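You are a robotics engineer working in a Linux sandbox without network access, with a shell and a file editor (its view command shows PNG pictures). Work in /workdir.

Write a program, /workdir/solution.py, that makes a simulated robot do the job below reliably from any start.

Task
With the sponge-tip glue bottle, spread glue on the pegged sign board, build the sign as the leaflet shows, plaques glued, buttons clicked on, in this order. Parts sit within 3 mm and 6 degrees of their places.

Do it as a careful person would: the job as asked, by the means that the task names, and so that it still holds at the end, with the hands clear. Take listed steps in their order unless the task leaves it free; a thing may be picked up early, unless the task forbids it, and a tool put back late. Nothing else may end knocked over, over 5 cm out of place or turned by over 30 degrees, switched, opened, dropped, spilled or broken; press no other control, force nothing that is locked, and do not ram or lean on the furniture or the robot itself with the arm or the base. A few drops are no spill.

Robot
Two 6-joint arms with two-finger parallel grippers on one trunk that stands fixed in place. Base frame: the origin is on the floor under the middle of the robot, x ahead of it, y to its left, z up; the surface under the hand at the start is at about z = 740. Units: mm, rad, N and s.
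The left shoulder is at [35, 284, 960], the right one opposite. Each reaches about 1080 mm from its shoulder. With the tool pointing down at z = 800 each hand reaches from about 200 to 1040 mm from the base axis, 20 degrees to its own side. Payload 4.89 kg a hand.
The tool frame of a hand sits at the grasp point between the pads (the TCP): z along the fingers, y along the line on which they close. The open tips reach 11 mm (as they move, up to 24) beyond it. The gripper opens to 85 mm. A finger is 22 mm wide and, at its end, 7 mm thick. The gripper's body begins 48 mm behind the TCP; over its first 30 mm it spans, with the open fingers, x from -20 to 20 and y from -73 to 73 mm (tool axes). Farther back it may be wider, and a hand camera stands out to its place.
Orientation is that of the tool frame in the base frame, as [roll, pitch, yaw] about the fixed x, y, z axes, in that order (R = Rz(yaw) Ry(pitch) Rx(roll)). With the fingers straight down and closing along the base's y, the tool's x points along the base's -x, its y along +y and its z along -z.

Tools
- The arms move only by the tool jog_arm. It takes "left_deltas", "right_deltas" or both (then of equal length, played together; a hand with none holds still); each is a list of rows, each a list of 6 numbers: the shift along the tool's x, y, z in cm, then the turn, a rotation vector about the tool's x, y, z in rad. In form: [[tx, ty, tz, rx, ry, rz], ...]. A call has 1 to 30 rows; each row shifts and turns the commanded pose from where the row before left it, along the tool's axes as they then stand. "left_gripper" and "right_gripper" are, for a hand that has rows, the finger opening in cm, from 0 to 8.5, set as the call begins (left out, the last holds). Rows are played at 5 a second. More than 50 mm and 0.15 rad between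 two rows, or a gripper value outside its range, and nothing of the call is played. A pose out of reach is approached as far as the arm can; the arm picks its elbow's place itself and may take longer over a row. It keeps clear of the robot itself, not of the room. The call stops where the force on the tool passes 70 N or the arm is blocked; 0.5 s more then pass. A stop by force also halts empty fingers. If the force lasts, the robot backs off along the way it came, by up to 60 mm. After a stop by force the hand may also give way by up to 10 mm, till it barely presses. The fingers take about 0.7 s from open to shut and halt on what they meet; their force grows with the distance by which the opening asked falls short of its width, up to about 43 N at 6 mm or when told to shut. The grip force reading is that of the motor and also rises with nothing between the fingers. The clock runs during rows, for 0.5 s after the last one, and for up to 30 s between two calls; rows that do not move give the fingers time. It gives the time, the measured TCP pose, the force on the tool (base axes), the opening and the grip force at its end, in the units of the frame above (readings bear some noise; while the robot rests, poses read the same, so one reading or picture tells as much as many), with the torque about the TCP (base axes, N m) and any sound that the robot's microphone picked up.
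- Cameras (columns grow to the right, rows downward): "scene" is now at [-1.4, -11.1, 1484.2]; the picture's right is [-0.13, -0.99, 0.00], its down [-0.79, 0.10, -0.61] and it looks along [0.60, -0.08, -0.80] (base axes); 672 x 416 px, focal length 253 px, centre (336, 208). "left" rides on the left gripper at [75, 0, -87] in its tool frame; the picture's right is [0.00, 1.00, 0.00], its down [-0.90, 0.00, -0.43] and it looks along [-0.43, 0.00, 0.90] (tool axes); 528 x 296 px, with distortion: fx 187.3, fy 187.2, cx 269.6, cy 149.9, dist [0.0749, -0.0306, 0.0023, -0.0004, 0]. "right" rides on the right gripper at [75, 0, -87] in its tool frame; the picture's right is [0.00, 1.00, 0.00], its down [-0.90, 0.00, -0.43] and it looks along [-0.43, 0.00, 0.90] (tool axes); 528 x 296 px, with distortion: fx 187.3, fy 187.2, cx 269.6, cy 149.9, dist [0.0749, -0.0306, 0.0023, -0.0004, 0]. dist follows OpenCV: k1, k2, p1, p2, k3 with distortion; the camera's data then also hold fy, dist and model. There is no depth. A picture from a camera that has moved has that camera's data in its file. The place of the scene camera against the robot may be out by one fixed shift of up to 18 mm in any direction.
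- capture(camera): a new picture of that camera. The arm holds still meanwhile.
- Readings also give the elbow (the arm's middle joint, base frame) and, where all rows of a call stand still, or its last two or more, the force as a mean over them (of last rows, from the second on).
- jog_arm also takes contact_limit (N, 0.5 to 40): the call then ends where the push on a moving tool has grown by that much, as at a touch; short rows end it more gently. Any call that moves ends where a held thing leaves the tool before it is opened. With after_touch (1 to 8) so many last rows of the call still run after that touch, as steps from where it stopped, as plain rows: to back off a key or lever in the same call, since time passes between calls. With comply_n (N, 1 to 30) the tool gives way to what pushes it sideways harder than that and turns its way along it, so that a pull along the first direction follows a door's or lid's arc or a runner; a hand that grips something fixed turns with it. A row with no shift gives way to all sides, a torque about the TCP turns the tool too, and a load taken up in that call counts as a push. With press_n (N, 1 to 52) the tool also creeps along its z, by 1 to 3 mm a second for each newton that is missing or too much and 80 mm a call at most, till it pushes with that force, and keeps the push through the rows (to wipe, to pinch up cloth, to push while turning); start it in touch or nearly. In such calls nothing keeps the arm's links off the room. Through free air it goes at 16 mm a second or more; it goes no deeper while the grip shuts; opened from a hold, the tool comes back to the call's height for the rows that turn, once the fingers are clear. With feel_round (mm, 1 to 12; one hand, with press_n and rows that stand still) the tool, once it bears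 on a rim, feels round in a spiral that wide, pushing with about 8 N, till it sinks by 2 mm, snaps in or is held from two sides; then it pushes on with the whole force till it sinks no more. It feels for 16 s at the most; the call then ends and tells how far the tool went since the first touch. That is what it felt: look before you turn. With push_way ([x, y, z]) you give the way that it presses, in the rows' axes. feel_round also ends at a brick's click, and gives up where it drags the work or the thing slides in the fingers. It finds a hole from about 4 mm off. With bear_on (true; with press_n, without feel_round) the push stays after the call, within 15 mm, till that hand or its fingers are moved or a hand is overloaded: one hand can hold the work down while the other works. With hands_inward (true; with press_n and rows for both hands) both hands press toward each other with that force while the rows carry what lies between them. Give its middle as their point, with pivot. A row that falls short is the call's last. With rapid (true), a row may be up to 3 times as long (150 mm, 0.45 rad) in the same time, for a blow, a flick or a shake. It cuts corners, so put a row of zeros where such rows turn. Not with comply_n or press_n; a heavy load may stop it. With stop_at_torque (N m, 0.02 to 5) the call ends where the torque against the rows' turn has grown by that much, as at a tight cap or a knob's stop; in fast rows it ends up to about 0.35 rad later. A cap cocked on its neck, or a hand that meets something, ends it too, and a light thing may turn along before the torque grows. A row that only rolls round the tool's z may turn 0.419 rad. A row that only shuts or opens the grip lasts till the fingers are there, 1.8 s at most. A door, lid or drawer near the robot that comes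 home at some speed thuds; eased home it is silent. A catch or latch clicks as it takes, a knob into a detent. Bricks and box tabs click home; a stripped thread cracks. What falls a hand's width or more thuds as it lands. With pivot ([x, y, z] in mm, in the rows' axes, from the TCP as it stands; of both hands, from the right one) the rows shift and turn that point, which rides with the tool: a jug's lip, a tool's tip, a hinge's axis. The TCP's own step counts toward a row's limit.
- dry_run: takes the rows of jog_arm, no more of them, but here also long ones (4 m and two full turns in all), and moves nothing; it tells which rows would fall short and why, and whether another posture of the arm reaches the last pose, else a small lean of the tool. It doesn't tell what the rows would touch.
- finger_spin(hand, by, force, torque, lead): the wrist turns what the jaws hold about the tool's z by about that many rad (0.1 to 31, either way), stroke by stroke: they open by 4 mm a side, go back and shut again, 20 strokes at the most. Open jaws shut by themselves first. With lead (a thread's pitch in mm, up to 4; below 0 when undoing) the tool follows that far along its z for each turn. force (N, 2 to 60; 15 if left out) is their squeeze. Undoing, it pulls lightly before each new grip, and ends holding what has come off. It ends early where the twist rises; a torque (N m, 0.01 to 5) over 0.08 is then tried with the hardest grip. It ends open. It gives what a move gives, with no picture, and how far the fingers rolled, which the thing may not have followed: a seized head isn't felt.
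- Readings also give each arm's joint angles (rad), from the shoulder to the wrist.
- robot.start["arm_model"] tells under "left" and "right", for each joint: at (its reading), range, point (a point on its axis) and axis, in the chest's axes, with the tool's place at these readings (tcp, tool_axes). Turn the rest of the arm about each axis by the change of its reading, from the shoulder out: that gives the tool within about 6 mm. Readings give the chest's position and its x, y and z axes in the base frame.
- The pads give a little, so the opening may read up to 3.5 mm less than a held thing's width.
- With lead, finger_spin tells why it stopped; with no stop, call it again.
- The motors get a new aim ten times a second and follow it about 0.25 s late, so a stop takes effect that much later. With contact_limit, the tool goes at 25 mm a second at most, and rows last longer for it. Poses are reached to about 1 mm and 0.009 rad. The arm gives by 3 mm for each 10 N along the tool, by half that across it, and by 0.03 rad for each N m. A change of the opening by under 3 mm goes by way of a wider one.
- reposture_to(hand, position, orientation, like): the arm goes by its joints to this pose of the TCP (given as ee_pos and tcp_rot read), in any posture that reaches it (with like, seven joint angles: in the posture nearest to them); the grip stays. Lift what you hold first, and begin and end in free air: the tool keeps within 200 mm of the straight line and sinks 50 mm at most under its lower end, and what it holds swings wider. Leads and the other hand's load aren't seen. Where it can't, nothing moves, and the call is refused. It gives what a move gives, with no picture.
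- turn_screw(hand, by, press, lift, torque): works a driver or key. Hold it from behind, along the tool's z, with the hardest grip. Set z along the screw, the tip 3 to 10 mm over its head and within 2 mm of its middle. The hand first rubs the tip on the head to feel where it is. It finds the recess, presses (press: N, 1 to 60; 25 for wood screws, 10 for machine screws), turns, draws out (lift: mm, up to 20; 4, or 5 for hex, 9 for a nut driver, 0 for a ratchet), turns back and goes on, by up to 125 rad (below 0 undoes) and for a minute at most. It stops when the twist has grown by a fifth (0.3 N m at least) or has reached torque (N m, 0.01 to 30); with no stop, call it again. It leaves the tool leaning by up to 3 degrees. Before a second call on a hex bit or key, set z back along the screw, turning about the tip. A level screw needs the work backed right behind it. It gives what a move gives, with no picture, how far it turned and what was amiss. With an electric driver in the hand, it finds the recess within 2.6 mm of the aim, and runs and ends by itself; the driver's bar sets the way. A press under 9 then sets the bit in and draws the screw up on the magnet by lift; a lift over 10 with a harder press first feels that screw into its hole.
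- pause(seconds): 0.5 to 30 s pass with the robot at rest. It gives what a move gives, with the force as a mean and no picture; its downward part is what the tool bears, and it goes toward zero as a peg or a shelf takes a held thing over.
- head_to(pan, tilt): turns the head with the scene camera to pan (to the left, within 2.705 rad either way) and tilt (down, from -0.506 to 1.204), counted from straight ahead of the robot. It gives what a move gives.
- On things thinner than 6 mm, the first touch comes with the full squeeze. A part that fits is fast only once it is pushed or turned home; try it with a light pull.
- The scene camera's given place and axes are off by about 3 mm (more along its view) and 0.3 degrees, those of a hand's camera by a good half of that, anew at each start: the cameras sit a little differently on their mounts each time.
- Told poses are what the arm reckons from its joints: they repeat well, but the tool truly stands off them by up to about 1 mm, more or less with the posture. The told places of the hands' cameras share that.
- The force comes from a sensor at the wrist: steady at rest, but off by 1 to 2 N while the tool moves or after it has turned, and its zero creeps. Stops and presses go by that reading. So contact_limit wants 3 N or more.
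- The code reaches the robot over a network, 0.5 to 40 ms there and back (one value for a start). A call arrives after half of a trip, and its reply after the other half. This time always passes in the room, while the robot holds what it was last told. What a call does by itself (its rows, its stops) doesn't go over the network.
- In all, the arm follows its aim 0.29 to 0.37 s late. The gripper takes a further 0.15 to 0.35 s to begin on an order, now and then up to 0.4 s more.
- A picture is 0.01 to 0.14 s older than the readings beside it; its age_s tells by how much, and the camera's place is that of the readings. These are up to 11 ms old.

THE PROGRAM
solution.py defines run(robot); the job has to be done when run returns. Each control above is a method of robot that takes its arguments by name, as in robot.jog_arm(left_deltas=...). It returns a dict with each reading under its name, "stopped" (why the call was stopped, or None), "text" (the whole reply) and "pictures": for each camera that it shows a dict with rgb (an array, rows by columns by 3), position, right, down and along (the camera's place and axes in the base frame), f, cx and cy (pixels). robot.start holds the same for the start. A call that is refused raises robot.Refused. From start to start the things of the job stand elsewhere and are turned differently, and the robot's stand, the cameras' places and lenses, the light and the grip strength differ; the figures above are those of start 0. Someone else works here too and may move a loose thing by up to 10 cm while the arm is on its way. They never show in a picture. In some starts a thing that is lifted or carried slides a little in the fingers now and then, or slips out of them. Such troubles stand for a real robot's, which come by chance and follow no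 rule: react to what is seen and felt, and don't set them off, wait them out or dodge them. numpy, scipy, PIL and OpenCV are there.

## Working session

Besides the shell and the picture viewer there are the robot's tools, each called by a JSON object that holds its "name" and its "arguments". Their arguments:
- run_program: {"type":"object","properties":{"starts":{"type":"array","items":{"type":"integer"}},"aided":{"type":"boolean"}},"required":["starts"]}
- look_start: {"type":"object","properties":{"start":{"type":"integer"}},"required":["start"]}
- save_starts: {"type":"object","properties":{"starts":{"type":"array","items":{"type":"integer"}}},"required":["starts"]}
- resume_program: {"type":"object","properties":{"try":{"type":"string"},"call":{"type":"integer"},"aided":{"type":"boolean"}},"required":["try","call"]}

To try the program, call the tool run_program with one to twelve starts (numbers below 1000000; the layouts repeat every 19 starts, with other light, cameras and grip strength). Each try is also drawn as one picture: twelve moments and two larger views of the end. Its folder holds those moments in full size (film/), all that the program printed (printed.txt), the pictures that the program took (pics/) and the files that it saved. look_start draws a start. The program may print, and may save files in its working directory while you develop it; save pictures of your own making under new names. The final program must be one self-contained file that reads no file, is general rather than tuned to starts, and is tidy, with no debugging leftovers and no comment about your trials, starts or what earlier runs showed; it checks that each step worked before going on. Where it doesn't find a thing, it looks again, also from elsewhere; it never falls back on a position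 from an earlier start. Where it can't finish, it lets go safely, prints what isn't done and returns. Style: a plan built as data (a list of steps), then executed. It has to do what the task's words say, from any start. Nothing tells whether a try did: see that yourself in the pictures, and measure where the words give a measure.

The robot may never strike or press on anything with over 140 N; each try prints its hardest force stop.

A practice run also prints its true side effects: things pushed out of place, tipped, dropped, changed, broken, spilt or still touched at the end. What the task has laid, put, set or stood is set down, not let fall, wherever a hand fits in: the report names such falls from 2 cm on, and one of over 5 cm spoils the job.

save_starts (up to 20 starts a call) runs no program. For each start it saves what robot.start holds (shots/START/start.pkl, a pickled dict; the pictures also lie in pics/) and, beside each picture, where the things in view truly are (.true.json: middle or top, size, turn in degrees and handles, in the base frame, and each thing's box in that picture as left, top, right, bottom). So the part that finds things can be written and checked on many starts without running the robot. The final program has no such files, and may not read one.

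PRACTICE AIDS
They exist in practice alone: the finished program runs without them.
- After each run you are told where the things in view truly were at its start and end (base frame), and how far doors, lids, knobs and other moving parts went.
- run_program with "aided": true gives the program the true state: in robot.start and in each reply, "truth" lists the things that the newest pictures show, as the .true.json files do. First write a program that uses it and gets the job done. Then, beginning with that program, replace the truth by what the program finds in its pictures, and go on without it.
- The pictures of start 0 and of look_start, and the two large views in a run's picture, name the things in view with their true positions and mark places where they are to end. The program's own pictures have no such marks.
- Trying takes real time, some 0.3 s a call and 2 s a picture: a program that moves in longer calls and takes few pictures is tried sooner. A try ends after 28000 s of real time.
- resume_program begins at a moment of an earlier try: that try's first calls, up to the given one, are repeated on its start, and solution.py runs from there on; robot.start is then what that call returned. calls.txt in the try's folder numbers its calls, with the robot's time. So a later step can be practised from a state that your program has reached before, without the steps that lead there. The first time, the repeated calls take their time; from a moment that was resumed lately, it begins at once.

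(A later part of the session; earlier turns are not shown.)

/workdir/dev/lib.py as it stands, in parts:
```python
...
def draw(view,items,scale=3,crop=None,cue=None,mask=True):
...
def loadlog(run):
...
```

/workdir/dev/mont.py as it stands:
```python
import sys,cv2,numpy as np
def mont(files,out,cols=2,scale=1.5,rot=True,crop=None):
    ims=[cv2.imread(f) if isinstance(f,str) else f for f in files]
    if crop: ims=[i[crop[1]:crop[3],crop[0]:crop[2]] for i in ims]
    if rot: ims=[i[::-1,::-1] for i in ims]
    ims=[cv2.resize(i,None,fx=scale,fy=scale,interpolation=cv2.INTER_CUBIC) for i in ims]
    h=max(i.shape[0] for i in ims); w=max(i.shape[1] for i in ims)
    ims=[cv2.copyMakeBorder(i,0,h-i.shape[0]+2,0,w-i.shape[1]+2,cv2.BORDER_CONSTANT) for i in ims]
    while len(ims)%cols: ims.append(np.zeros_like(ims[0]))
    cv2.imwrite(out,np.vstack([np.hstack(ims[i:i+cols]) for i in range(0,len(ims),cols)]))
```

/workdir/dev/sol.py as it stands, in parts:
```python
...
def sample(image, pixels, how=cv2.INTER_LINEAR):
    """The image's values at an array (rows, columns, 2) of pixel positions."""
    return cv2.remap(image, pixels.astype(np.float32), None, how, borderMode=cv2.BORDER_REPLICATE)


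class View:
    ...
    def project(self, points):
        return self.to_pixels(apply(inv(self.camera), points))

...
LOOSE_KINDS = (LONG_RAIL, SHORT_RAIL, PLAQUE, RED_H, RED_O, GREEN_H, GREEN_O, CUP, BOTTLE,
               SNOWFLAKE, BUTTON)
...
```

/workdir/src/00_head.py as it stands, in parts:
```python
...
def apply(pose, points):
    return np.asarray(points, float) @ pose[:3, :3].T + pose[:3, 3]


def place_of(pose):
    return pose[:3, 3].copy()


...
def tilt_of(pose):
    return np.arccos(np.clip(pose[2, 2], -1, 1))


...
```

```bash
cd /workdir && cat dev/sum.sh dev/st.sh && dev/sum.sh 021 200 8
```

```text
#!/bin/bash
for d in /workdir/runs/$1*; do echo == ${d##*_} $(grep '^ glue' $d/trace.txt | awk '$4<0.95{printf "%d:%s ", $3,$4}'); awk '/^STEP/{s=substr($0,6); sub("put on ","",s); sub(/ of [0-9]/,"",s); n=0} /^TRUTH/{if($3==lv)next; lv=$3} /^NOW (found|LOST)/{k=$2$3$4$5$6$7; if(k in seen)next; seen[k]=1} /SETBACK dropped/{next} /^ DO/{printf "%s ", $2; next} /SETBACK|TRUTH|^NOW|Error/{n++; if(n<'${3:-12}'||/FAILED/)print (s==ls?"  ":"[" s "] ") $0; ls=s}' $d/trace.txt | sed -e 's/; the commanded pose is now the measured one//' -e "s/'//g" -e 's/drilled //; s/ letter//; s/ frame//; s/sponge-tip glue //; s/gingham //; s/gold //; s/pegged sign //; s/ surprise//; s/NOW //; s/execute, //g; s/  */ /g' | cut -c1-${2:-150}; echo; done
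#!/bin/bash
# st.sh RUN 'step text' [from-pattern] [width]
awk -v s="$2" -v f="${3:-STEP}" '/^STEP/{p=index($0,s)>0; q=0} p&&$0~f{q=1} q' /workdir/runs/$1/trace.txt | grep -v "rapid.*85.00" | sed -e 's/err \[[^]]*\]//' -e "s/'//g" -e 's/ None at//' -e 's/stopped in row//' -e 's/  */ /g' -e 's/(\(left\|right\) hand)//' | cut -c1-${4:-170}
== start38 21:0.92 -115:0.92
[spread the glue] SETBACK stopped in row 12 (right hand): the held thing left the tool view 30 [0.83 0.83 0.83] [stroke, travel, follow, _play2, play]
 TRUTH 31 bottle [654. -50. 778.] -154.00 74
tamp [snowflake 1] SETBACK the snowflake isnt on its pegs view 85 [0.8 0.73 0.73] [mount, tamp]
tamp SETBACK the snowflake isnt on its pegs view 103 [0.28 0.39 0.43] [mount, tamp]
tamp SETBACK the snowflake doesnt go home view 125 [0.79 0.71 0.71] [mount, tamp]
tamp SETBACK the snowflake isnt on its pegs view 143 [0.53 0.54 0.51] [mount, tamp]

== start39
find_again find_again find_again find_again find_again find_again [button 3] SETBACK the button cant be picked up view 160 [0. 0. 0.5] [mount, fetch, take]

== start40

== start42
[plaque 3] SETBACK stopped in row 11 (left hand): the held thing left the tool view 58 [0.64 0.8 0.64] [thread, travel, follow, _play2, play]
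 TRUTH 59 plaque [466. 295. 760.] 168.00 10
tamp find_again 

== start43
find_again find_again find_again find_again find_again tip_over find_again tip_over find_again 

== start45

== start46
find_again [spread the glue] TRUTH 36 bottle [586. -75. 837.] -166.00 9
tip_over find_again tip_over find_again find_again find_again 

== start47

== start50
find_again [spread the glue] SETBACK the glue bottle has gone view 32 [0.17 0.2 0.23] [spread_glue, take, pick_up, find_again]
find_again find_again find_again find_again find_again find_again [button 4] SETBACK the button cant be picked up view 188 [0. 0. 0.74] [mount, fetch, take]

== start51
tip_over find_again tip_over find_again tip_over find_again 

== start55
tamp tamp slide_out find_again slide_out find_again slide_out find_again slide_out find_again slide_out find_again slide_out find_again [plaque 3] SETBACK the plaque cant be picked up view 85 [0.75 0.
slide_out find_again slide_out find_again slide_out find_again slide_out find_again slide_out find_again slide_out find_again SETBACK the plaque cant be picked up view 143 [0.76 0. 0.66] [glue_on, mou
slide_out find_again slide_out find_again slide_out find_again slide_out find_again slide_out find_again slide_out find_again SETBACK the plaque cant be picked up view 191 [0.76 0. 0.67] [glue_on, mou
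slide_out find_again slide_out find_again slide_out find_again slide_out find_again slide_out find_again slide_out find_again SETBACK the plaque cant be picked up view 249 [0.77 0. 0.67] [glue_on, mou
slide_out find_again slide_out find_again slide_out find_again slide_out find_again slide_out find_again slide_out find_again SETBACK the plaque cant be picked up view 297 [0.79 0. 0.66] [glue_on, mou

== start56
find_again find_again find_again find_again find_again find_again [button 3] SETBACK the button cant be picked up view 178 [0. 0. 0.44] [mount, fetch, take]
find_again tip_over find_again 
grep: /workdir/runs/021_start47/trace.txt: No such file or directory
awk: fatal: cannot open file `/workdir/runs/021_start47/trace.txt' for reading: No such file or directory
```

```bash
cd /workdir && dev/st.sh 021_start38 'snowflake 1' STEP 200 | head -50; echo; dev/st.sh 021_start39 'button 3' STEP 200 | head -24
```

```text
STEP put on snowflake 1 of 2
 choose right [ 405.44 -283.15 744.12] merit 8.40 hold [ 0. 0. 21.04] w 30 tilt 0.58 room 13.33
 . 473.40 l 13 {rapid: True} [ 478.3 365.4 1290.1] F [0.0, -1.9, -0.2] w 64.40 
 refit snowflake [82, 83] True [0.77 0.52 0.79 0.43 0.78] col 1.00 moved [ 0.39 0.18 0.51 -35.28 0.93 0.7 ] z 744.64 tilt 1.69 1.69
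 choose right [ 405.83 -282.98 744.64] merit 8.36 hold [ 0. 0. 21.04] w 30 tilt 1.69 room 12.92
 . 481.00 r 8 {rapid: True} 42.92 at [ 405.3 -282.1 791.6] F [-0.1, -1.4, 0.2] w 43.10 
 refit snowflake [82, 83, 84] True [0.77 0.55 0.86 0.43 0.86] col 1.00 moved [ 0.23 0.18 0.13 27.3 -44.14 -3.09] z 744.77 tilt 2.05 2.05
 . 483.10 r 6 {} [ 405.7 -282.8 787.8] F [0.1, -1.3, 0.3] w 43.10 settle x1
 . 485.00 r 6 {contact_limit: 6} [ 406.4 -282.8 765.6] F [0.0, 0.1, 0.1] w 43.10 
 . 487.10 r 1 {} 0 at [ 406.4 -282.8 765.6] F [-0.1, 0.0, 0.0] w 28.90 
 . 488.10 r 2 {} [ 406.4 -282.8 774.6] F [-0.2, -0.3, 0.0] w 28.90 
 . 491.70 r 14 {rapid: True} [640.5 -39.4 805.8] F [-0.3, -0.5, -0.2] w 28.90 
 load snowflake 85 [0.77 0.8 ] change [ 0.1 -0.67 0.02 0.07 0.44 4.38] loose [ 0.22 -0.73 0.05 10.55 30.92 7.97]
 board 85 0.73 0.35 [-0.25 -1.99 6.25]
 . 494.70 r 2 {} [639.6 -39.3 794.1] F [-0.3, -0.1, 0.2] w 28.90 settle x2
 . 496.60 r 6 {contact_limit: 5} [639.2 -39.1 786.8] F [0.3, -0.2, -0.2] w 28.90 
 . 497.80 r 3 {contact_limit: 6} [639.5 -39.2 781.7] F [-0.2, 0.0, -0.2] w 28.90 
 . 499.70 r 6 {press_n: 8} [639.4 -39. 779.3] F [-2.0, -1.3, 8.4] w 28.90 
 . 501.30 r 1 {} 34.90 at [639.3 -39. 779.3] F [0.1, 0.2, -0.3] w 34.80 
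 . 502.60 r 3 {} [639.1 -39.2 810.4] F [0.0, 0.0, -0.7] w 34.80 
 DO tamp
 choose left [638.23 -39.9 761.15] merit 3.71 hold [ 0. 0. 29.29] w 14 tilt 0.00 room 6.19
 . 506.00 r 13 {rapid: True} [ 479.6 -365.8 1289.3] F [0.3, 0.3, -0.3] w 34.80 
 . 509.50 l 14 {rapid: True} 14 at [637.2 -40.2 828.2] F [-0.1, -0.8, 0.3] w 14.40 
 . 512.40 l 2 {} [638.5 -40.3 819.9] F [-0.1, -0.5, 0.3] w 14.40 settle x2
 . 515.50 l 12 {contact_limit: 5} [638.6 -40.1 788.6] F [-0.8, 0.7, 3.4] w 14.40 
SETBACK the snowflake isnt on its pegs view 85 [0.8 0.73 0.73] [execute, execute, mount, tamp]
 . 517.30 l 6 {} [639. -40.3 878. ] F [0.1, -0.5, -0.3] w 14.40 
 . 534.00 l 9 {rapid: True} [ 479.8 366.9 1289.5] F [-0.2, -1.2, -0.5] w 85.10 
SURVEY 86 104 board [591.98 -38.49 756.15] leaf [ 812.04 -134.68 740.7 ] 0.87 long rail 0.71; long rail 0.67; short rail 0.89; short rail 0.58; red H 0.87; red H 0.86; red O 0.83; red O 0.78; green H 
 DO tamp
 choose left [638.98 -38.32 761.15] merit 3.71 hold [ 0. 0. 29.29] w 14 tilt 0.00 room 6.19
 . 580.00 r 9 {rapid: True} [ 481. -363.8 1291.9] F [0.2, 0.3, -0.3] w 85.10 
 . 583.50 l 14 {rapid: True} 14 at [638.6 -37.6 827.3] F [-0.2, 0.1, -0.1] w 14.10 
 . 585.40 l 6 {} [639.2 -38.3 820.9] F [-0.4, 0.0, -0.2] w 14.10 settle x1
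 . 588.40 l 12 {contact_limit: 5} [639.5 -38.4 788.7] F [-0.5, 0.4, 3.0] w 14.10 
SETBACK the snowflake isnt on its pegs view 103 [0.28 0.39 0.43] [execute, execute, mount, tamp]
 . 590.30 l 6 {} [638.9 -38.2 878.6] F [0.5, -0.3, -0.7] w 14.10 
 . 606.60 l 10 {rapid: True} [ 478.3 362.3 1288.7] F [-0.4, -1.7, -0.3] w 85.10 
SURVEY 104 122 board [591.67 -38.82 756.15] leaf [ 812.04 -134.68 740.7 ] 0.87 long rail 0.67; long rail 0.65; short rail 0.80; short rail 0.69; red H 0.86; red H 0.84; red O 0.81; red O 0.65; green H
 choose right [637.69 -39. 759.96] merit 7.55 hold [ 0. 0. 21.04] w 30 tilt 1.51 room 6.05
 refit snowflake [122, 123] True [0.94 0.66 0.79 0.57 0.94] col 1.00 moved [ -0.26 -1.12 -0.73 -7.92 -18.26 5.24] z 759.23 tilt 0.90 0.90
 choose right [637.43 -40.12 759.23] merit 7.52 hold [ 0. 0. 21.04] w 30 tilt 0.90 room 5.59
 . 657.50 r 6 {rapid: True} 35.59 at [637.4 -40.4 801.7] F [0.4, 0.2, 0.0] w 35.10 
 refit snowflake [122, 123, 124] True [0.81 0.56 0.81 0.48 0.84] col 1.00 moved [ 0.03 0.06 -0.29 -25.42 -21.95 -7.12] z 758.94 tilt 1.66 1.66
 . 660.70 r 2 {} [636.4 -39.3 797.8] F [0.3, 0.2, -0.2] w 35.10 settle x2
 . 662.40 r 5 {contact_limit: 6} [636.6 -39.2 779.7] F [-0.1, -0.1, 0.3] w 35.10 
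 . 663.60 r 1 {} 0 at [636.8 -39.1 779.7] F [0.0, 0.8, 0.1] w 28.90 
 . 664.60 r 2 {} [636.7 -39.8 790.1] F [-0.1, 0.3, -0.5] w 28.90 
 . 666.20 r 4 {rapid: True} [638.7 -38.3 805.6] F [-0.2, 0.1, 0.2] w 28.90 

STEP put on button 3 of 4
 choose right [ 632.54 -263.76 753.4 ] merit 7.55 hold [ 0. 0. 19.75] w 16 tilt 1.34 room 8.17
 refit button [131, 132] True [0.6 0.53 0.43 0.99 0.52] col 1.00 moved [-0.36 0.08 0.04 11.83 20.22 1.19] z 753.44 tilt 3.54 0.00
 choose right [ 632.18 -263.68 753.44] merit 7.69 hold [ 0. 0. 19.75] w 16 tilt 0.00 room 9.76
 . 1046.80 r 8 {rapid: True} 25.76 at [ 631.7 -263.5 796.7] F [6.2, -6.5, -4.7] w 25.70 
 refit button [131, 132, 133] False [0.59 0.52 0. 0. 0. ] col 1.00 moved [ 0. 0. 0. 0. 0. -0.] z 753.44 tilt 3.37 0.00
 DO find_again
 choose right [ 632.39 -263.68 753.62] merit 7.75 hold [ 0. 0. 19.75] w 16 tilt 0.57 room 10.44
 refit button [136, 137] True [0.51 0.5 0.47 0.99 0.53] col 1.00 moved [-0.09 0.26 -0.18 -9.81 -1.09 0.03] z 753.44 tilt 1.72 0.00
 choose right [ 632.3 -263.42 753.44] merit 7.69 hold [ 0. 0. 19.75] w 16 tilt 0.00 room 9.76
 . 1075.00 r 8 {rapid: True} 25.76 at [ 632.6 -262.6 796.4] F [5.7, -6.5, -5.0] w 26.10 
 refit button [136, 137, 138] False [0.51 0.5 0. 0. 0. ] col 1.00 moved [ 0. 0. 0. -0. 0. -0.] z 753.44 tilt 1.47 0.00
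 DO find_again
 choose right [ 632.24 -263.72 753.61] merit 7.72 hold [ 0. 0. 19.75] w 16 tilt 0.58 room 10.23
 refit button [141, 142] True [0.54 0.44 0.4 1. 0.54] col 1.00 moved [ 0.02 0.13 -0.18 -7.53 6.9 0.01] z 753.44 tilt 1.39 0.00
 choose right [ 632.26 -263.59 753.44] merit 7.69 hold [ 0. 0. 19.75] w 16 tilt 0.00 room 9.76
 . 1100.70 r 8 {rapid: True} 25.76 at [ 631.9 -263.2 796.7] F [5.9, -6.4, -5.3] w 25.70 
 refit button [141, 142, 143] False [0.53 0.44 0. 0. 0. ] col 1.00 moved [ 0. 0. 0. 0. -0. 0.] z 753.44 tilt 1.19 0.00
 DO find_again
 choose right [ 632.25 -263.86 753.36] merit 7.75 hold [ 0. 0. 19.75] w 16 tilt 0.91 room 10.47
 refit button [146, 147] True [0.57 0.49 0.38 1. 0.56] col 1.00 moved [ 0. 0.09 0.08 -15.83 1.57 1.56] z 753.44 tilt 3.96 0.00
 choose right [ 632.25 -263.77 753.44] merit 7.69 hold [ 0. 0. 19.75] w 16 tilt 0.00 room 9.76
 . 1127.30 r 8 {rapid: True} 25.76 at [ 632.4 -263.2 796. ] F [6.2, -6.5, -6.1] w 25.10 
 refit button [146, 147, 148] False [0.56 0.49 0. 0. 0. ] col 1.00 moved [ 0. 0. 0. 0. -0. 0.] z 753.44 tilt 3.61 0.00
```

```bash
cd /workdir && dev/st.sh 021_start55 'plaque 3' STEP 200 | head -50; cat src/50_search.py
```

```text
STEP put on plaque 3 of 3
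 DO slide_out
 . 404.30 r 9 {rapid: True} 30 at [236.4 423.2 793.3] F [3.4, -7.8, -0.9] w 30.50 
 refit plaque [56, 57, 58] False [0.64 0.5 0.83 0. ] col 1.00 moved [ 0. 0. 0. 0. -0. -0.] z 748.40 tilt 6.15 5.97
 DO find_again
 DO slide_out
 . 420.90 r 9 {rapid: True} 30 at [236.4 423.1 792.6] F [3.5, -7.7, -1.5] w 29.50 
 refit plaque [61, 62, 63] False [0.64 0.45 0.79 0. ] col 1.00 moved [0. 0. 0. 0. 0. 0.] z 749.04 tilt 6.13 6.06
 DO find_again
 DO slide_out
 . 438.30 r 9 {rapid: True} 30 at [236.9 423.1 793.3] F [3.6, -7.6, -1.3] w 30.50 
 refit plaque [66, 67, 68] False [0.65 0.46 0.78 0. ] col 1.00 moved [ 0. 0. 0. -0. 0. 0.] z 748.66 tilt 6.13 6.12
 DO find_again
 DO slide_out
 . 457.60 r 9 {rapid: True} 30 at [236.7 422.6 793.1] F [3.2, -7.7, -1.5] w 30.00 
 refit plaque [71, 72, 73] False [0.65 0.48 0.84 0. ] col 1.00 moved [ 0. 0. 0. -0. 0. -0.] z 748.89 tilt 6.08 6.05
 DO find_again
 DO slide_out
 . 474.10 r 9 {rapid: True} 30 at [236.6 423. 792.7] F [3.7, -7.7, -1.2] w 30.00 
 refit plaque [76, 77, 78] False [0.65 0.48 0.76 0. ] col 1.00 moved [ 0. 0. 0. 0. 0. -0.] z 748.80 tilt 6.30 6.27
 DO find_again
 DO slide_out
 . 490.80 r 9 {rapid: True} 30 at [236.9 423.4 792.8] F [3.4, -7.5, -1.1] w 29.50 
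 refit plaque [81, 82, 83] False [0.64 0.48 0.75 0. ] col 1.00 moved [ 0. 0. 0. -0. -0. -0.] z 748.91 tilt 6.26 6.25
 DO find_again
SETBACK the plaque cant be picked up view 85 [0.75 0. 0.66] [execute, glue_on, mount, fetch, take]
 . 518.80 r 8 {rapid: True} [ 479.8 -364.4 1290.8] F [2.4, -5.4, -1.0] w 85.20 
SURVEY 86 104 board [384.93 -44.82 753.94] leaf [610.73 -36.5 743.99] 0.77 long rail 0.68; long rail 0.67; short rail 0.70; short rail 0.62; plaque 0.78; red H 0.82; red H 0.79; red O 0.88; red O 0.87
 choose right [ 288.5 -181.96 795.42] merit 8.08 hold [-0. -0. 25.] w 33 tilt 0.47 room 60.00
 . 569.20 l 8 {rapid: True} [ 480.8 364.2 1290.3] F [-0.9, 6.5, -7.1] w 85.20 
 refit glue bottle [104, 105] True [0.66 0.65 0.58 0.58 0.6 ] col 1.00 moved [ 0.03 -0.73 -0.18 -7.65 -3.13 -0. ] z 795.24 tilt 0.74 0.00
 choose right [ 288.53 -182.69 795.24] merit 8.11 hold [-0. -0. 25.] w 33 tilt 0.00 room 60.00
 . 576.90 r 3 {rapid: True} 47.00 at [ 288.6 -183.3 878.5] F [1.1, -3.8, -0.5] w 47.20 
 refit glue bottle [104, 105, 106] True [0.66 0.64 0.65 0.65 0.71] col 1.00 moved [-0.18 0.04 -0. 0. -0. -0.05] z 795.24 tilt 0.76 0.00
 . 580.90 r 2 {} [ 288.4 -182.9 874.6] F [1.1, -3.3, -0.8] w 47.20 settle x2
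 . 584.50 r 14 {contact_limit: 6} [ 288.6 -183.2 820. ] F [-0.2, -0.3, 0.4] w 47.20 
 . 586.90 r 1 {} 0 at [ 288.6 -183.2 820.2] F [-0.2, -0.3, 0.5] w 32.80 
 . 588.10 r 2 {} [ 288.4 -183.1 829.8] F [0.1, -0.2, -1.1] w 32.80 
 . 591.00 r 10 {rapid: True} [312.5 -88.3 859.8] F [-1.2, 3.4, 0.3] w 32.80 
 load glue bottle 107 [0.47 0.53] change [-0.72 0.68 -0.31 0.47 0.96 0. ] loose [ 0.19 0.32 -1.32 -1.61 -10.04 -0.12]
 board 107 0.78 0.78 [-0.26 -0.32 0.73]
 . 594.60 r 2 {} [312.6 -89.6 849.7] F [-1.1, 3.3, 0.3] w 32.80 settle x2
 . 597.10 r 10 {contact_limit: 3} [313.3 -88.7 828.6] F [0.1, 0.2, 0.4] w 32.80 9 : TOUCH 
 . 601.90 r 20 {press_n: 6} [314. 4.2 828.3] F [-0.7, -1.9, 5.5] w 32.80 
 . 603.80 r 3 {} [313.9 4. 858.7] F [-0.2, -0.4, -1.4] w 32.80 
 glue 108 -73.00 1.00
 . 606.60 r 8 {rapid: True} [269.4 -88.9 860.4] F [-0.1, 0.2, -0.6] w 32.80 
 load glue bottle 109 [0.46 0.55] change [ 0.31 -0.7 -0.58 8.98 -0.26 0.35] loose [ 0.31 -0.7 -0.58 8.98 -0.26 0.35]
 board 109 0.79 0.83 [ 0.28 -0.26 -0.59]
 . 609.10 r 6 {} [269.7 -89.1 850.2] F [-0.2, -0.2, -0.7] w 32.80 settle x1
# ---------------------------------------------------------------------------------------------
# Finding things
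# ---------------------------------------------------------------------------------------------

SURE = 0.55     # the belief in a fit from which no better one is sought


def relief(points, floor=TABLE_Z):
    """A map of the points' heights, to be indexed with cells."""
    heights = np.full((450, 450), floor, np.float32)
    np.maximum.at(heights, cells(points), points[:, 2])
    return heights


def cells(points):
    indices = np.clip((points[..., :2] + (0, 900)) // 4, 0, 449).astype(int)
    return indices[..., 0], indices[..., 1]


class Chart:
    """The views merged into maps of the table as seen from straight above."""
    CELL = 2.0
    BORDER = 90     # cells

    def __init__(self, views, low, high):
        self.views = views
        self.grid = np.stack(np.meshgrid(*(np.arange(a, b, self.CELL, dtype=np.float32)
                                           for a, b in zip(low, high)), indexing="ij"), -1)
        self.blank([])

    def blank(self, things):
        """Leaves these things, and no others, out of the maps."""
        self.masks, self.layers = [view.clear.copy() for view in self.views], {}
        for thing, (view, mask) in itertools.product(things, zip(self.views, self.masks)):
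            view.cover(thing.cloud(), mask)

    def layer(self, cue, z):
        """A colour cue as it looks if what shows it lies at that height."""
        if (cue, z) not in self.layers:
            size = self.grid.shape[1::-1]
            coarse = cv2.resize(self.grid, (size[0] // 3, size[1] // 3))
            points = np.dstack([coarse, np.full(coarse.shape[:2], z)])
            total, weights = np.float32(0), np.float32(0.003)
            power = 1 if cue == "label" else 6      # the label doesn't show from straight above
            for view, mask in zip(self.views, self.masks):
                nearness = (300 / norm(place_of(view.camera) - points, axis=2)) ** power
                pixels = cv2.resize(np.float32(view.project(points)), size)
                weight = sample(mask, pixels) * cv2.resize(np.float32(nearness), size)
                total, weights = total + weight * sample(view.cue(cue), pixels), weights + weight
            self.layers[cue, z] = np.pad(total / weights, self.BORDER, "edge")
        return self.layers[cue, z]

    def seeds(self, kind, ground, count, taken=()):
        """The poses in which a kind of thing matches the maps best, for each way of lying.

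        Poses that overlap one of the taken things, as that list then stands, don't count.
        """
        rows, columns = self.grid.shape[:2]
        points, cues, weights = zip(*(kind.probes or outline_probes(kind)))
        for _, attitudes in itertools.groupby(kind.attitudes, lambda pose: pose[2, 3]):
            attitudes = list(attitudes)
            scores = np.zeros((len(attitudes), rows, columns), np.float32)
            for score, attitude in zip(scores, attitudes):
                spots = np.rint(apply(attitude, points) / (self.CELL, self.CELL, 6)).astype(int)
                for (row, column, z), cue, weight in zip(spots, cues, weights):
                    layer = self.layer(cue, ground + 6 * z)[row + self.BORDER:, column + self.BORDER:]
                    score += np.float32(weight) * layer[:rows, :columns]
            best = scores.max(0)
            peaks = np.argwhere((best >= cv2.dilate(best, np.ones((7, 7)))) & (best > 0.03))
            poses = (shift(*self.grid[row, column], ground) @ attitudes[scores[:, row, column].argmax()]
                     for row, column in sorted(peaks, key=lambda peak: -best[tuple(peak)]))
            yield from itertools.islice(
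                (pose for pose in poses if not any(map(Thing(kind, pose).overlaps, taken))), count)


def outline_probes(kind, most=80):
    """Pairs of points on both sides of the colour's borders, as many facing each way."""
    edges = kind.shape.seen_from(1e5 * UP)[0]
    edges = edges[edges["tinted"] & (edges["at"][:, 2] > 0)]
    outs = unit(edges["out"] * (1, 1, 0))
    shares = np.cumsum(edges["length"] / ((outs @ outs.T) ** 2 @ edges["length"]))
    chosen = np.searchsorted(shares, shares[-1] * (np.arange(most) + 0.5) / most)
    return [(edges["at"][i] + side * min(2.5, 0.7 * kind.detail) * outs[i], kind.cue, -side / most)
            for side in (1, -1) for i in chosen]


def showing(views, kind, pose, least=0.2):
    """The nearest views in which a good part of a thing would show."""
    def share(view):
        return sample(view.clear, view.project(apply(pose, kind.cloud))[None]).mean()
    views = sorted(views, key=lambda view: norm(place_of(view.camera) - place_of(pose)))
    return [view for view in views if share(view) > least][:3]


def identify(views, kind, pose, behind=(), lean=0.06, lift=5.0, alone=False):
    """Fits a kind of thing from a rough pose, first by its colour and then by all its edges.

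    Unless the pose is to be tried alone, the kind's lookalike poses are tried too.
    """
    views = showing(views, kind, pose)
    if not views:
        return Fit(pose, 0.0, 0.0)
    reach = kind.detail * views[0].focal[0] / norm(place_of(views[0].camera) - place_of(pose))
    reaches = np.maximum(reach * np.array([1, 0.8, 0.7, 0.5, 0.3]), 1.5)

    def refined(seed):
        twist = 0.2 if kind.folds or np.sin(tilt_of(seed)) > 0.3 else 1e-3
        spread = np.array([8, 8, lift, lean, lean, twist])
        rough = fit(views, kind.shape, seed, spread / (1, 1, 2, 5, 5, 1), reaches[:2], kind.cue, behind)
        rough = fit(views, kind.shape, seed, spread, reaches[2:], kind.cue, behind, rough.pose)
        fine = fit(views, kind.shape, seed, spread, (2, 1.5, 1.2), None, behind, rough.pose)
        best = fine.pose if fine.score > 0.55 * rough.score else rough.pose
        return Fit(best if kind.folds else levelled(best), fine.score, fine.seen,
                   fine.miss + rough.miss, min(rough.score / kind.tint, 1))

    def worth(found):
        return found.belief - found.miss / 2 + hole_evidence(views, kind, found.pose) / 3

    best = refined(pose)
    for _ in range(3 if kind.lookalikes and not alone and best.belief > 0.2 else 0):
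        last, best = best, max([best, *map(refined, kind.lookalikes(pose))], key=worth)
        if gap(best.pose, last.pose) < 4:
            break
        pose = best.pose
    return best


def hole_evidence(views, kind, pose):
    """From -1 to 1: whether the holes that would face the cameras look darker than their rims."""
    spots = [(0, 0, 0)] + [point for point, _, _ in ring(5.5, 0, None, 0)]
    total, weights = 0.0, 0.5
    for view, mouth in itertools.product(views, kind.mouths):
        pixels = view.project(apply(pose @ mouth, spots))[None]
        light = sample(view.image, pixels)[0].mean(1) + 0.005
        facing = unit(apply(inv(pose @ mouth), place_of(view.camera)))[2]
        weight = ramp(facing, 0.3, 0.6) * sample(view.clear, pixels).min()
        total += weight * (2 * ramp(light[0] / np.median(light[1:]), 1.0, 0.8) - 1)
        weights += weight
    return total / weights


def confirm(view, kind, pose, behind=()):
    """How well a view bears out, by edges and colour, that a thing has a pose."""
    edges, colour = (fit([view], kind.shape, pose, (0.5, 0.5, 0.3, 1e-3, 1e-3, 0.01), (2, 1.2), cue, behind)
                     for cue in (None, kind.cue if kind is not BOTTLE else None))
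    return replace(edges, colour=colour.score)


def shows(view, kind, pose, behind=()):
    """Whether a view shows a thing at a pose, and not rather beside it."""
    there, best = confirm(view, kind, pose, behind), identify([view], kind, pose, behind)
    rival = best.belief - (0.25 if kind in RAILS else 0.12) if gap(best.pose, pose) > 3 else 0
    return there.belief > max(rival, 0.33)


def discover(chart, kind, count, known, grounds, guesses=()):
    """Up to count things of a kind that the chart's views show beside the known things.

    It tries one height of the ground after the other, and at last things that lie aslant.
    """
    tall = [(thing.kind.shape, thing.pose) for thing in known if thing.kind in (BOTTLE, CUP)]
    others = [thing for thing in known if thing.kind is not BOARD and {kind, thing.kind} != {BOTTLE, CUP}]
    support = cv2.dilate(relief(np.vstack([UP] + [thing.cloud() for thing in known]), TABLE_Z + MAT_THICKNESS),
                         np.ones((5, 5)))
    alike = ("teal", "green") if kind is BOTTLE else (kind.cue,)
    chart.blank([thing for thing in known if thing.kind.cue in alike])
    taken, tried = list(others), []

    def best_apart(least):
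        kept = []
        for thing in sorted(tried, key=lambda thing: -thing.score):
            if len(kept) < count and thing.score > least and not any(map(thing.overlaps, others + kept)):
                kept.append(thing)
        return kept

    def try_out(seeds, lean, doubt=0.0):
        for seed in seeds:
            if len(best_apart(SURE if doubt else 0.7)) == count:
                break
            found = identify(chart.views, kind, seed, tall, lean)
            thing = Thing(kind, found.pose, found.belief - doubt)
            if (thing.cloud()[:, 2] - support[cells(thing.cloud())]).min() < 12:
                tried.append(thing)
                taken.extend([thing] if found.belief > SURE else [])

    try_out(guesses, 0.06)
    try_out(chart.seeds(kind, grounds[0], 6 + 4 * count, taken), 0.15 if kind is SNOWFLAKE else 0.06)
    for ground in grounds[1:]:
        try_out(chart.seeds(kind, ground, 6, taken), 0.15, doubt=0.03)
    for thing in best_apart(0.1) if kind.grips and kind.folds else ():
        place, level = shift(*place_of(thing.pose)), turn(z=yaw_of(thing.pose))
        try_out([place @ turn(tilt * np.cos(way), tilt * np.sin(way)) @ level for tilt in (0.45, 1.4)
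                 for way in np.arange(7) * 2 * PI / 7 if thing.score < SURE], 0.25, doubt=0.08)
    return best_apart(0.3)


def calibrate(views, shape, pose):
    """Finds how a hand's camera sits on its mount, and where the board is, from several views."""
    spread = (6, 6, 3, 0.002, 0.002, 0.03, 2, 2, 4, 0.004, 0.004, 0.007)
    numbers = np.zeros(12)

    def in_cameras(at):
        return [inv(view.told @ motion(at[6:])) @ nudged(pose, at) for view in views]

    for cue, reaches in (("dowel", (8, 6, 4, 3)), (None, (2, 1.5)), (None, (1.2, 1.2))):
        sightings = [Sighting(view, shape, nudged(pose, numbers), cue) for view in views]
        numbers = adjust(sightings, in_cameras, spread, reaches, numbers)
        for view in views:
            view.mount = motion(numbers[6:])
    return motion(numbers[6:]), nudged(pose, numbers)
```

```bash
cd /workdir && cat src/30_view.py dev/lib.py; grep -n "def refit" -A22 dev/src_v3/80_hands.py
```

```text
# ---------------------------------------------------------------------------------------------
# Pictures
# ---------------------------------------------------------------------------------------------

def ramp(values, zero, one):
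    return np.clip((values - zero) / (one - zero), 0, 1)


def sample(image, pixels, how=cv2.INTER_LINEAR):
    """The image's values at an array (rows, columns, 2) of pixel positions."""
    return cv2.remap(image, pixels.astype(np.float32), None, how, borderMode=cv2.BORDER_REPLICATE)


class View:
    """A white-balanced picture with its camera. A hand's view also knows where its gripper is."""

    def __init__(self, picture, mount=np.eye(4), tool=None, opening=None):
        self.told = shift(*picture["position"])
        self.told[:3, :3] = Rotation.from_matrix(
            np.array([picture["right"], picture["down"], picture["along"]]).T).as_matrix()
        self.mount, self.tool = mount, tool
        self.focal = np.array([picture["f"], picture.get("fy", picture["f"])])
        self.centre = np.array([picture["cx"], picture["cy"]]) - 0.5
        self.dist = np.array(picture.get("dist", np.zeros(5)), float)
        image = cv2.GaussianBlur(np.asarray(picture["rgb"], np.float32), (0, 0), 0.7)
        peak = image.max(2)
        grey = (image.min(2) > 0.83 * peak) & (peak > 0.55 * np.percentile(peak, 97))
        self.image = image / np.median(image[grey] if grey.any() else peak.reshape(-1, 1), 0)
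        self.clear = np.zeros(peak.shape, np.float32)
        self.clear[3:-3, 3:-3] = 1
        self.cues = {}
        if tool is not None:
            for pose, half in gripper_boxes(opening)[:-2]:
                self.cover(apply(tool @ pose, CORNERS * half))

    @property
    def camera(self):
        return self.told @ self.mount

    def to_pixels(self, points):
        """Projects points given in the camera's frame; those outside the lens land far away."""
        depth = np.maximum(points[..., 2], 1.0)
        x, y = points[..., 0] / depth, points[..., 1] / depth
        k1, k2, p1, p2, k3 = self.dist
        r2 = np.minimum(x * x + y * y, 3.0)
        radial = 1 + r2 * (k1 + r2 * (k2 + r2 * k3))
        skew = np.clip(2 * (p1 * y + p2 * x), -0.1, 0.1)
        return np.stack([x * (radial + skew) + p2 * r2, y * (radial + skew) + p1 * r2],
                        -1) * self.focal + self.centre

    def project(self, points):
        return self.to_pixels(apply(inv(self.camera), points))

    def cover(self, points, mask=None):
        """Marks the hull of the points as hiding whatever lies behind it."""
        mask = self.clear if mask is None else mask
        pixels = self.project(points)
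        if np.abs(pixels).max() < 3000:
            hull = cv2.convexHull(np.int32(pixels))
            cv2.fillConvexPoly(mask, hull, 0)
            cv2.polylines(mask, [hull], True, 0, 5)

    def cue(self, name):
        """How much each pixel looks like a material, from 0 to 1."""
        if name not in self.cues:
            red, green, blue = np.moveaxis(self.image + 0.04, 2, 0)
            self.cues[name] = CUES[name](np.log(red / green), np.log(green / blue),
                                         self.image.mean(2) + 0.005).astype(np.float32)
        return self.cues[name]


# Materials by redness (log red/green), yellowness (log green/blue) and brightness.
CUES = {
    "red": lambda r, y, light: ramp(r - y, 0.2, 0.7),
    "green": lambda r, y, light: ramp(r, 0.0, -0.25) * ramp(y + 0.2 * r, -0.02, 0.08),
    "teal": lambda r, y, light: ramp(r, -0.05, -0.35) * ramp(y + 0.2 * r, 0.14, 0.06),
    "label": lambda r, y, light: ramp(r, -0.03, -0.2) * ramp(y + 0.2 * r, 0.1, 0.04),
    "gold": lambda r, y, light: ramp(y, 0.3, 0.48) * ramp(y - r, 0.1, 0.22) * ramp(r, 0.0, 0.12),
    "walnut": lambda r, y, light: (ramp(r, 0.08, 0.18) * ramp(r - y, -0.07, -0.01)
                                   * ramp(r - y, 0.4, 0.2) * ramp(light, 0.8, 0.6)),
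    "mat": lambda r, y, light: ramp(np.hypot(r - 0.2, y - 0.3), 0.12, 0.06),
    "dowel": lambda r, y, light: ramp(cv2.morphologyEx(r + y, cv2.MORPH_TOPHAT, np.ones((19, 19))),
                                      0.05, 0.35),
    "ink": lambda r, y, light: ramp(light, 0.85, 0.45),
    "checks": lambda r, y, light: (np.tanh(7 * np.log(light / cv2.GaussianBlur(light, (0, 0), 7)))
                                   * ramp(np.hypot(r, y), 0.4, 0.25) * 0.8),
    "white": lambda r, y, light: ramp(np.hypot(r, y), 0.2, 0.1) * ramp(light, 0.45, 0.7),
}


class Sighting:
    """The edges of a shape as one view should show them, and their matches in that view."""

    def __init__(self, view, shape, pose, cue, behind=()):
        """With a cue, only the borders of that colour are used. behind lists (shape, pose) pairs
        of things that may hide some of the edges."""
        eye = apply(inv(pose), place_of(view.camera))
        edges, bounding = shape.seen_from(eye)
        edges = edges[bounding] if cue else edges
        self.view, self.cue, self.full_length = view, cue, 1e-9
        if len(edges):
            pixels, _, scale, stretch = self.lay(edges, inv(view.camera) @ pose)
            keep = sample(view.clear, pixels[None])[0] > 0.99
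            for other, where in behind:
                keep[keep] = ~other.hides(apply(inv(where) @ pose, edges["at"][keep]),
                                          apply(inv(where), place_of(view.camera)),
                                          np.arange(3.0, 110, 4))
            share = np.minimum(edges["length"] * stretch / 2.5, 1.5)
            self.full_length += share.sum()
            wall = edges["wall"] * scale * (edges["face2"] * unit(eye - edges["at"])).sum(1)
            trust = np.where((wall > 0.3) & (wall < 3) & (cue is None), 0.1, 1.0)
            edges, share, trust = edges[keep], share[keep], trust[keep]
        else:
            share = trust = np.zeros(0)
        self.edges, self.share, self.trust = edges, share, trust

    def lay(self, edges, in_camera):
        """Pixels, outward normals, pixels per mm, and pixels per mm along each edge."""
        rotation = in_camera[:3, :3].T
        points = apply(in_camera, edges["at"])
        pixels = self.view.to_pixels(points)
        along = self.view.to_pixels(points + edges["along"] @ rotation) - pixels
        out = self.view.to_pixels(points + edges["out"] @ rotation) - pixels
        normals = unit(along[:, ::-1] * (1, -1))
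        normals *= np.sign((normals * out).sum(1))[:, None]
        return pixels, normals, self.view.focal[0] / np.maximum(points[:, 2], 1), norm(along, axis=1)

    def match(self, in_camera, reach):
        """Seeks each edge within reach pixels along its normal."""
        pixels, self.normals, _, _ = self.lay(self.edges, in_camera)
        half = 2 if self.cue else 1
        count = int(np.ceil(2 * reach)) + 1
        steps = np.arange(-count - half, count + half + 1) * 0.5
        line = pixels[:, None] + steps[:, None] * self.normals[:, None]
        side = 0.7 * (self.normals[:, ::-1] * (1, -1))[:, None]
        image = self.view.cue(self.cue) if self.cue else self.view.image
        profile = sum(sample(image, line + s * side, cv2.INTER_CUBIC) for s in (-1, 1)) / 2
        step = profile[:, :-2 * half] - profile[:, 2 * half:]
        step, steps = step if self.cue else norm(step, axis=2), steps[half + 1:-half - 1]
        before, here, after = step[:, :-2], step[:, 1:-1], step[:, 2:]
        peaks = np.where((here >= before) & (here > after), np.maximum(here, 0), 0)
        appeal = np.minimum(peaks, 0.8) if self.cue else np.sqrt(peaks)
        best = np.arange(len(pixels)), (appeal * np.exp(-0.7 * (steps / reach) ** 2)).argmax(1)
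        bend = np.minimum(before[best] - 2 * here[best] + after[best], -1e-6)
        found = steps[best[1]] + np.clip(0.25 * (before[best] - after[best]) / bend, -0.3, 0.3)
        self.targets = pixels + found[:, None] * self.normals
        self.strength = ramp(peaks[best], *((0.08, 0.4) if self.cue else (0.03, 0.12)))
        self.weights = self.strength * self.share * self.trust

    def misses(self, in_camera):
        pixels = self.view.to_pixels(apply(in_camera, self.edges["at"]))
        return ((pixels - self.targets) * self.normals).sum(1)

    def agreement(self, in_camera):
        """The length of edge that the picture bears out, the weighted misses, and their weight."""
        misses = np.abs(self.misses(in_camera))
        close = ramp(misses, *((1.8, 0.8) if self.cue else (1.0, 0.4)))
        return np.array([(self.strength * self.share) @ close, self.weights @ np.minimum(misses, 1),
                         self.weights.sum()])


def adjust(sightings, in_cameras, spread, reaches, start=None):
    """Robust least squares: finds the numbers for which in_cameras(numbers), the shape's pose in
    each camera, lays the edges on the pictures. spread is how far each number may be from zero."""
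    spread = np.asarray(spread, float)
    numbers = np.zeros(len(spread)) if start is None else start

    def misses(at):
        return np.concatenate([s.misses(pose) for s, pose in zip(sightings, in_cameras(at))])

    for reach in reaches if sightings else ():
        for sighting, pose in zip(sightings, in_cameras(numbers)):
            sighting.match(pose, reach)
        weights = np.concatenate([s.weights for s in sightings]) / (0.3 + 0.25 * reach) ** 2
        miss = misses(numbers)
        slopes = np.array([misses(numbers + 1e-3 * row) - miss for row in np.diag(spread)]).T / 1e-3
        change = np.zeros(len(spread))
        for tolerance in reach * np.array([1.0, 0.5, 0.3, 0.25]):
            weighted = slopes.T * (weights / (1 + ((miss + slopes @ change) / tolerance) ** 2))
            change = -np.linalg.solve(weighted @ slopes + np.eye(len(spread)),
                                      weighted @ miss + numbers / spread)
        numbers = numbers + change * spread
    return numbers


@dataclass
class Fit:
    pose: np.ndarray
    score: float    # the share of the edges in view that the pictures bear out
    seen: float     # how much of the shape the views show together, 1 for one whole view
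    miss: float = 0.0       # in pixels, the mean over the edges that were matched
    colour: float = 1.0     # the share of the outline that borders the right colour

    @property
    def belief(self):
        return np.sqrt(self.score * self.colour) * min(1.0, self.seen / 0.4)


def fit(views, shape, pose, spread, reaches, cue=None, behind=(), start=None):
    """Fits a shape to the views, within spread (along and about the base axes) of a pose."""
    numbers = np.zeros(6) if start is None else offset(pose, start)
    sightings = [Sighting(view, shape, nudged(pose, numbers), cue, behind) for view in views]
    sightings = [s for s in sightings if len(s.edges) > 3]
    cameras = [inv(s.view.camera) for s in sightings]

    def in_cameras(at):
        moved = nudged(pose, at)
        return [camera @ moved for camera in cameras]

    numbers = adjust(sightings, in_cameras, spread, reaches, numbers)
    support, miss, weight = np.full(3, 1e-12) + sum(
        s.agreement(in_camera) for s, in_camera in zip(sightings, in_cameras(numbers)))
    return Fit(nudged(pose, numbers), support / (sum(s.share.sum() for s in sightings) + 1e-9),
               sum(s.share.sum() / s.full_length for s in sightings), miss / weight)


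import glob,sys,pickle,json,time
sys.path.insert(0,'/workdir/dev')
_src=''.join(open(f).read() for f in sorted(glob.glob('/workdir/src/[0-9]*.py')))
import os
open(f'/tmp/sol{os.getpid()}','w').write(_src); os.system(f'cp /tmp/sol{os.getpid()} /workdir/dev/.s{os.getpid()}; mv /workdir/dev/.s{os.getpid()} /workdir/dev/sol.py')
from sol import *
import sol
from mont import mont
np.set_printoptions(precision=2,suppress=True,linewidth=170)
def mkview(c,mount=np.eye(4)):
    T=shift(*c['p']); T[:3,:3]=c['R']; return View(c,mount,T,c['w'])
def truth(s): return json.load(open(f'/workdir/shots/{s%19}/pics/000_scene.true.json'))['things']
def draw(view,items,scale=3,crop=None,cue=None,mask=True):
    im=np.clip(view.image[:,:,::-1]*185,0,255) if cue is None else np.dstack([np.clip(view.cue(cue),0,1)*255]*3)
    im=np.ascontiguousarray(im.astype(np.uint8))
    if mask: im[view.clear<.5,0]=np.maximum(im[view.clear<.5,0],90)
    im=cv2.resize(im,None,fx=scale,fy=scale,interpolation=cv2.INTER_CUBIC); allp=[]
    for shape,pose in items:
        e,b=shape.seen_from(apply(inv(pose),place_of(view.camera)))
        px=(view.project(apply(pose,e['at']))+.5)*scale-.5; allp.append(px)
        for p,bb in zip(np.rint(px).astype(int),b):
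            if 0<=p[0]<im.shape[1] and 0<=p[1]<im.shape[0]: im[p[1]:p[1]+1+(scale>4),p[0]:p[0]+1+(scale>4)]=(255,255,0) if bb else (255,0,255)
    if crop:
        c=np.vstack(allp[:1]).mean(0); im=cv2.getRectSubPix(im,crop,tuple(map(float,np.clip(np.rint(c),0,[im.shape[1]-1,im.shape[0]-1]))))
    return im
from u import load
def fileview(f,w=85,mount=np.eye(4)):
    c=load(f); v=View(c); C=shift(*CAMERA_IN_TOOL); C[:3,:3]=np.array([[0,1,0],[-.903,0,-.4297],[-.4297,0,.903]]).T
    return View(c,mount,v.told@inv(C),w)
from scipy.optimize import least_squares
def fitdims(make,q0,obs,names,sp=(5,5,5,.05,.05,.05),iters=4,reach=(3,2,1.5,1.5),qs=3.):
    """obs: list of (views,pose); shape params fitted with frozen sample counts"""
    q=np.array(q0,float); counts=[]; orig=sol.spaced; state={'i':None}
    def sp_(a,b,s):
        a,b=np.asarray(a,float),np.asarray(b,float)
        if state['i'] is None: n=max(1,round(norm(b-a)/s)); counts.append(n)
        else: n=counts[state['i']]; state['i']+=1
        return a+np.outer((np.arange(n)+.5)/n,b-a),norm(b-a)/n
    sol.spaced=sp_; make(q)
    def mk(q): state['i']=0; return make(q)
    poses=[p for _,p in obs]; n=len(q)
    for it in range(iters):
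        sh=mk(q); J=np.array([(mk(q+.01*e).edges['at']-sh.edges['at'])/.01 for e in np.eye(n)])
        from scipy.spatial import cKDTree
        tree=cKDTree(np.c_[sh.edges['at'],sh.edges['along']]); S=[]
        for k,(vs,_) in enumerate(obs):
            for v in vs:
                s=Sighting(v,sh,poses[k],None)
                if len(s.edges)>3: s.match(inv(v.camera)@poses[k],reach[min(it,len(reach)-1)]); S.append((s,k,tree.query(np.c_[s.edges['at'],s.edges['along']])[1],s.edges['at'].copy(),inv(v.camera)))
        def res(z):
            o=[];P=[nudged(p,z[n+6*k:n+6*k+6]*[1,1,1,.01,.01,.01]) for k,p in enumerate(poses)]
            for s,k,i,b,C in S:
                s.edges['at']=b+np.tensordot(z[:n],J[:,i],1); o.append(s.misses(C@P[k])*np.sqrt(s.weights))
            return np.r_[np.concatenate(o),(q+z[:n]-q0)/qs*.2,np.concatenate([offset(o_[1],p)/sp*.2 for o_,p in zip(obs,P)])]
        z=least_squares(res,np.zeros(n+6*len(obs)),loss='soft_l1',f_scale=.25,max_nfev=15).x
        r=res(z); q=q+z[:n]; poses=[nudged(p,z[n+6*k:n+6*k+6]*[1,1,1,.01,.01,.01]) for k,p in enumerate(poses)]
    sh=mk(q); sol.spaced=orig
    print(' '.join(f'{a}={b:.2f}' for a,b in zip(names.split(),q)),'med %.2f'%np.median(np.abs(r[r!=0])))
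    return q,sh,poses
def loadlog(run):
    d=glob.glob(f'/workdir/runs/{run}')[0]; L=pickle.load(open(d+'/log.pkl','rb')); V=[]; M={}
    for k,c in L:
        if k=='view' and not np.allclose(c['mount'],np.eye(4)): M[c['hand']]=c['mount']
    class Lazy(list):
        def __getitem__(s,i):
            if isinstance(i,slice): return [s[j] for j in range(*i.indices(len(s)))]
            c=list.__getitem__(s,i)
            if isinstance(c,dict):
                v=View(dict(c,rgb=cv2.imdecode(c['rgb'],1)),M.get(c['hand'],np.eye(4)),c['tool'],c['w']); v.c=c; v.index=i; s[i]=c=v
            return c
    return Lazy([c for k,c in L if k=='view']),[e for e in L if e[0]!='view']
def mkjob(s,e):
    class R: start=pickle.load(open(f'/workdir/shots/{s%19}/start.pkl','rb'))
    j=Job(R); K={k.name:k for k in LOOSE_KINDS}
    j.board,j.middle,j.mats=e['board'],e['middle'],e['mats']; j.leaflet=Thing(LEAFLET,e['leaflet']); j.left.wall=j.middle[1]+600
    j.loose=[Thing(K[n],p) for n,p in e['loose']]; j.mounted=[Thing(K[n],p) for n,p in e['mounted']]; return j
71:    def refit(self, thing, views):
72-        """Updates a thing's pose from close views; tells whether the last one shows it there."""
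73-        if not views:
74-            return False
75-        kind, behind = thing.kind, self.tall_things(thing) + [(self.sign, self.board)]
76-        found = identify(views, kind, thing.pose, behind, lean=0.1)
77-        flat = self.laid_flat(kind, found.pose)
78-        if tilt_of(found.pose) < max(0.07, 1.8 / kind.half.max()) and abs(flat[2, 3] - found.pose[2, 3]) < 4:
79-            flat = identify(views, kind, flat, behind, lean=1e-4, lift=0.02, alone=True)
80-            found = flat if flat.belief > found.belief - 0.1 else found
81-        elsewhere = identify(views[-1:], kind, found.pose, behind, alone=True)
82-        there = confirm(views[-1], kind, found.pose, behind)
83-        if there.belief < 0.3 or there.score < elsewhere.score - 0.25:
84-            return False
85-        thing.pose = found.pose
86-        return True
87-
88-    def find_again(self, arm, thing):
89-        """Seeks a thing round the place from which it has gone."""
90-        x, y = thing.pose[:2, 3]
91-        others = [other for other in self.loose if other is not thing] + self.on_board()
92-        views = self.look_from(arm, [camera_over(x + dx, y + dy, TABLE_Z + 270)
93-                                     for dx, dy in ((-30, 40), (80, -40))])
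```

```bash
cd /workdir && for r in 39 43 50 56; do echo $r; grep "refit button.*False" runs/021_start$r/trace.txt | cut -c1-110; done; cat > /tmp/a.py <<'E'
from lib import *
ims=[]
for run,idx in (('021_start39',[133]),('021_start55',[58]),('021_start43',None),('021_start50',None),('021_start56',None)):
    V,L=loadlog(run)
    es=[e for k,e in L if k=='refit' and not e['ok'] and (e['kind']=='button' or idx) and (idx is None or e['views'][-1] in idx)]
    for e in es[:1]:
        K={k.name:k for k in LOOSE_KINDS}[e['kind']]
        v=V[e['views'][-1]]
        ims.append(draw(v,[(K.shape,e['before'])],scale=1.5))
        print(run,e['views'],sample(v.clear, v.project(apply(e['before'], K.cloud))[None]).mean(), place_of(inv(v.tool)@e['before']), np.degrees(tilt_of(v.tool)))
mont(ims,'v/a.png',2,1)
E
./py /tmp/a.py
```

```text
39
 refit button [131, 132, 133] False [0.59 0.52 0.   0.   0.  ] col 1.00 moved [ 0.  0.  0.  0.  0. -0.] z 753.
 refit button [136, 137, 138] False [0.51 0.5  0.   0.   0.  ] col 1.00 moved [ 0.  0.  0. -0.  0. -0.] z 753.
 refit button [141, 142, 143] False [0.53 0.44 0.   0.   0.  ] col 1.00 moved [ 0.  0.  0.  0. -0.  0.] z 753.
 refit button [146, 147, 148] False [0.56 0.49 0.   0.   0.  ] col 1.00 moved [ 0.  0.  0.  0. -0.  0.] z 753.
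 refit button [151, 152, 153] False [0.57 0.53 0.   0.   0.  ] col 1.00 moved [0. 0. 0. 0. 0. 0.] z 753.44 til
 refit button [156, 157, 158] False [0.56 0.51 0.   0.   0.  ] col 1.00 moved [ 0.  0.  0.  0. -0.  0.] z 753.
43
 refit button [131, 132, 133] False [0.19 0.17 0.06 1.   0.09] col 1.00 moved [ 0.  0.  0.  0.  0. -0.] z 752.
 refit button [136, 137, 138] False [0.24 0.22 0.09 1.   0.11] col 1.00 moved [ 0.  0.  0.  0. -0. -0.] z 752.
 refit button [141, 142, 143] False [0.22 0.22 0.09 1.   0.11] col 1.00 moved [0. 0. 0. 0. 0. 0.] z 752.74 til
 refit button [146, 147, 148] False [0.21 0.19 0.08 1.   0.09] col 1.00 moved [0. 0. 0. 0. 0. 0.] z 752.74 til
 refit button [151, 152, 153] False [0.22 0.22 0.08 1.   0.11] col 1.00 moved [ 0.  0.  0. -0.  0. -0.] z 752.
50
 refit button [159, 160, 161] False [0.49 0.48 0.   0.   0.  ] col 1.00 moved [ 0.  0.  0.  0. -0.  0.] z 752.
 refit button [164, 165, 166] False [0.52 0.5  0.   0.   0.  ] col 1.00 moved [ 0.  0.  0.  0. -0. -0.] z 752.
 refit button [169, 170, 171] False [0.55 0.54 0.   0.   0.  ] col 1.00 moved [ 0.  0.  0. -0. -0.  0.] z 752.
 refit button [174, 175, 176] False [0.56 0.53 0.   0.   0.  ] col 1.00 moved [ 0.  0.  0.  0. -0.  0.] z 752.
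 refit button [179, 180, 181] False [0.5  0.51 0.   0.   0.  ] col 1.00 moved [ 0.  0.  0.  0. -0. -0.] z 752.
 refit button [184, 185, 186] False [0.52 0.51 0.   0.   0.  ] col 1.00 moved [ 0.  0.  0. -0. -0. -0.] z 752.
56
 refit button [149, 150, 151] False [0.34 0.33 0.   0.   0.  ] col 1.00 moved [ 0.  0.  0. -0. -0.  0.] z 753.
 refit button [154, 155, 156] False [0.44 0.42 0.   0.   0.  ] col 1.00 moved [ 0.  0.  0.  0. -0.  0.] z 753.
 refit button [159, 160, 161] False [0.43 0.42 0.   0.   0.  ] col 1.00 moved [0. 0. 0. 0. 0. 0.] z 753.03 til
 refit button [164, 165, 166] False [0.35 0.33 0.   0.   0.  ] col 1.00 moved [ 0.  0.  0. -0. -0.  0.] z 753.
 refit button [169, 170, 171] False [0.37 0.37 0.   0.   0.  ] col 1.00 moved [ 0.  0.  0.  0. -0.  0.] z 753.
 refit button [174, 175, 176] False [0.43 0.42 0.   0.   0.  ] col 1.00 moved [ 0.  0.  0. -0. -0.  0.] z 753.
 refit button [215, 216, 217] False [0.3  0.29 0.   0.   0.  ] col 1.00 moved [ 0.  0.  0. -0.  0. -0.] z 753.
021_start39 [131, 132, 133] 1.0 [-0.27  0.51 43.26] 179.88048317645877
021_start55 [56, 57, 58] 0.107029445 [-64.96 -54.6    3.72] 139.72098125289884
021_start43 [131, 132, 133] 1.0 [-0.7  -0.8  48.35] 179.82653537773132
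021_start50 [159, 160, 161] 1.0 [ 5.19 -0.27 49.16] 179.48322119773906
021_start56 [149, 150, 151] 1.0 [-9.21 -0.22 47.89] 165.67460708611523
```

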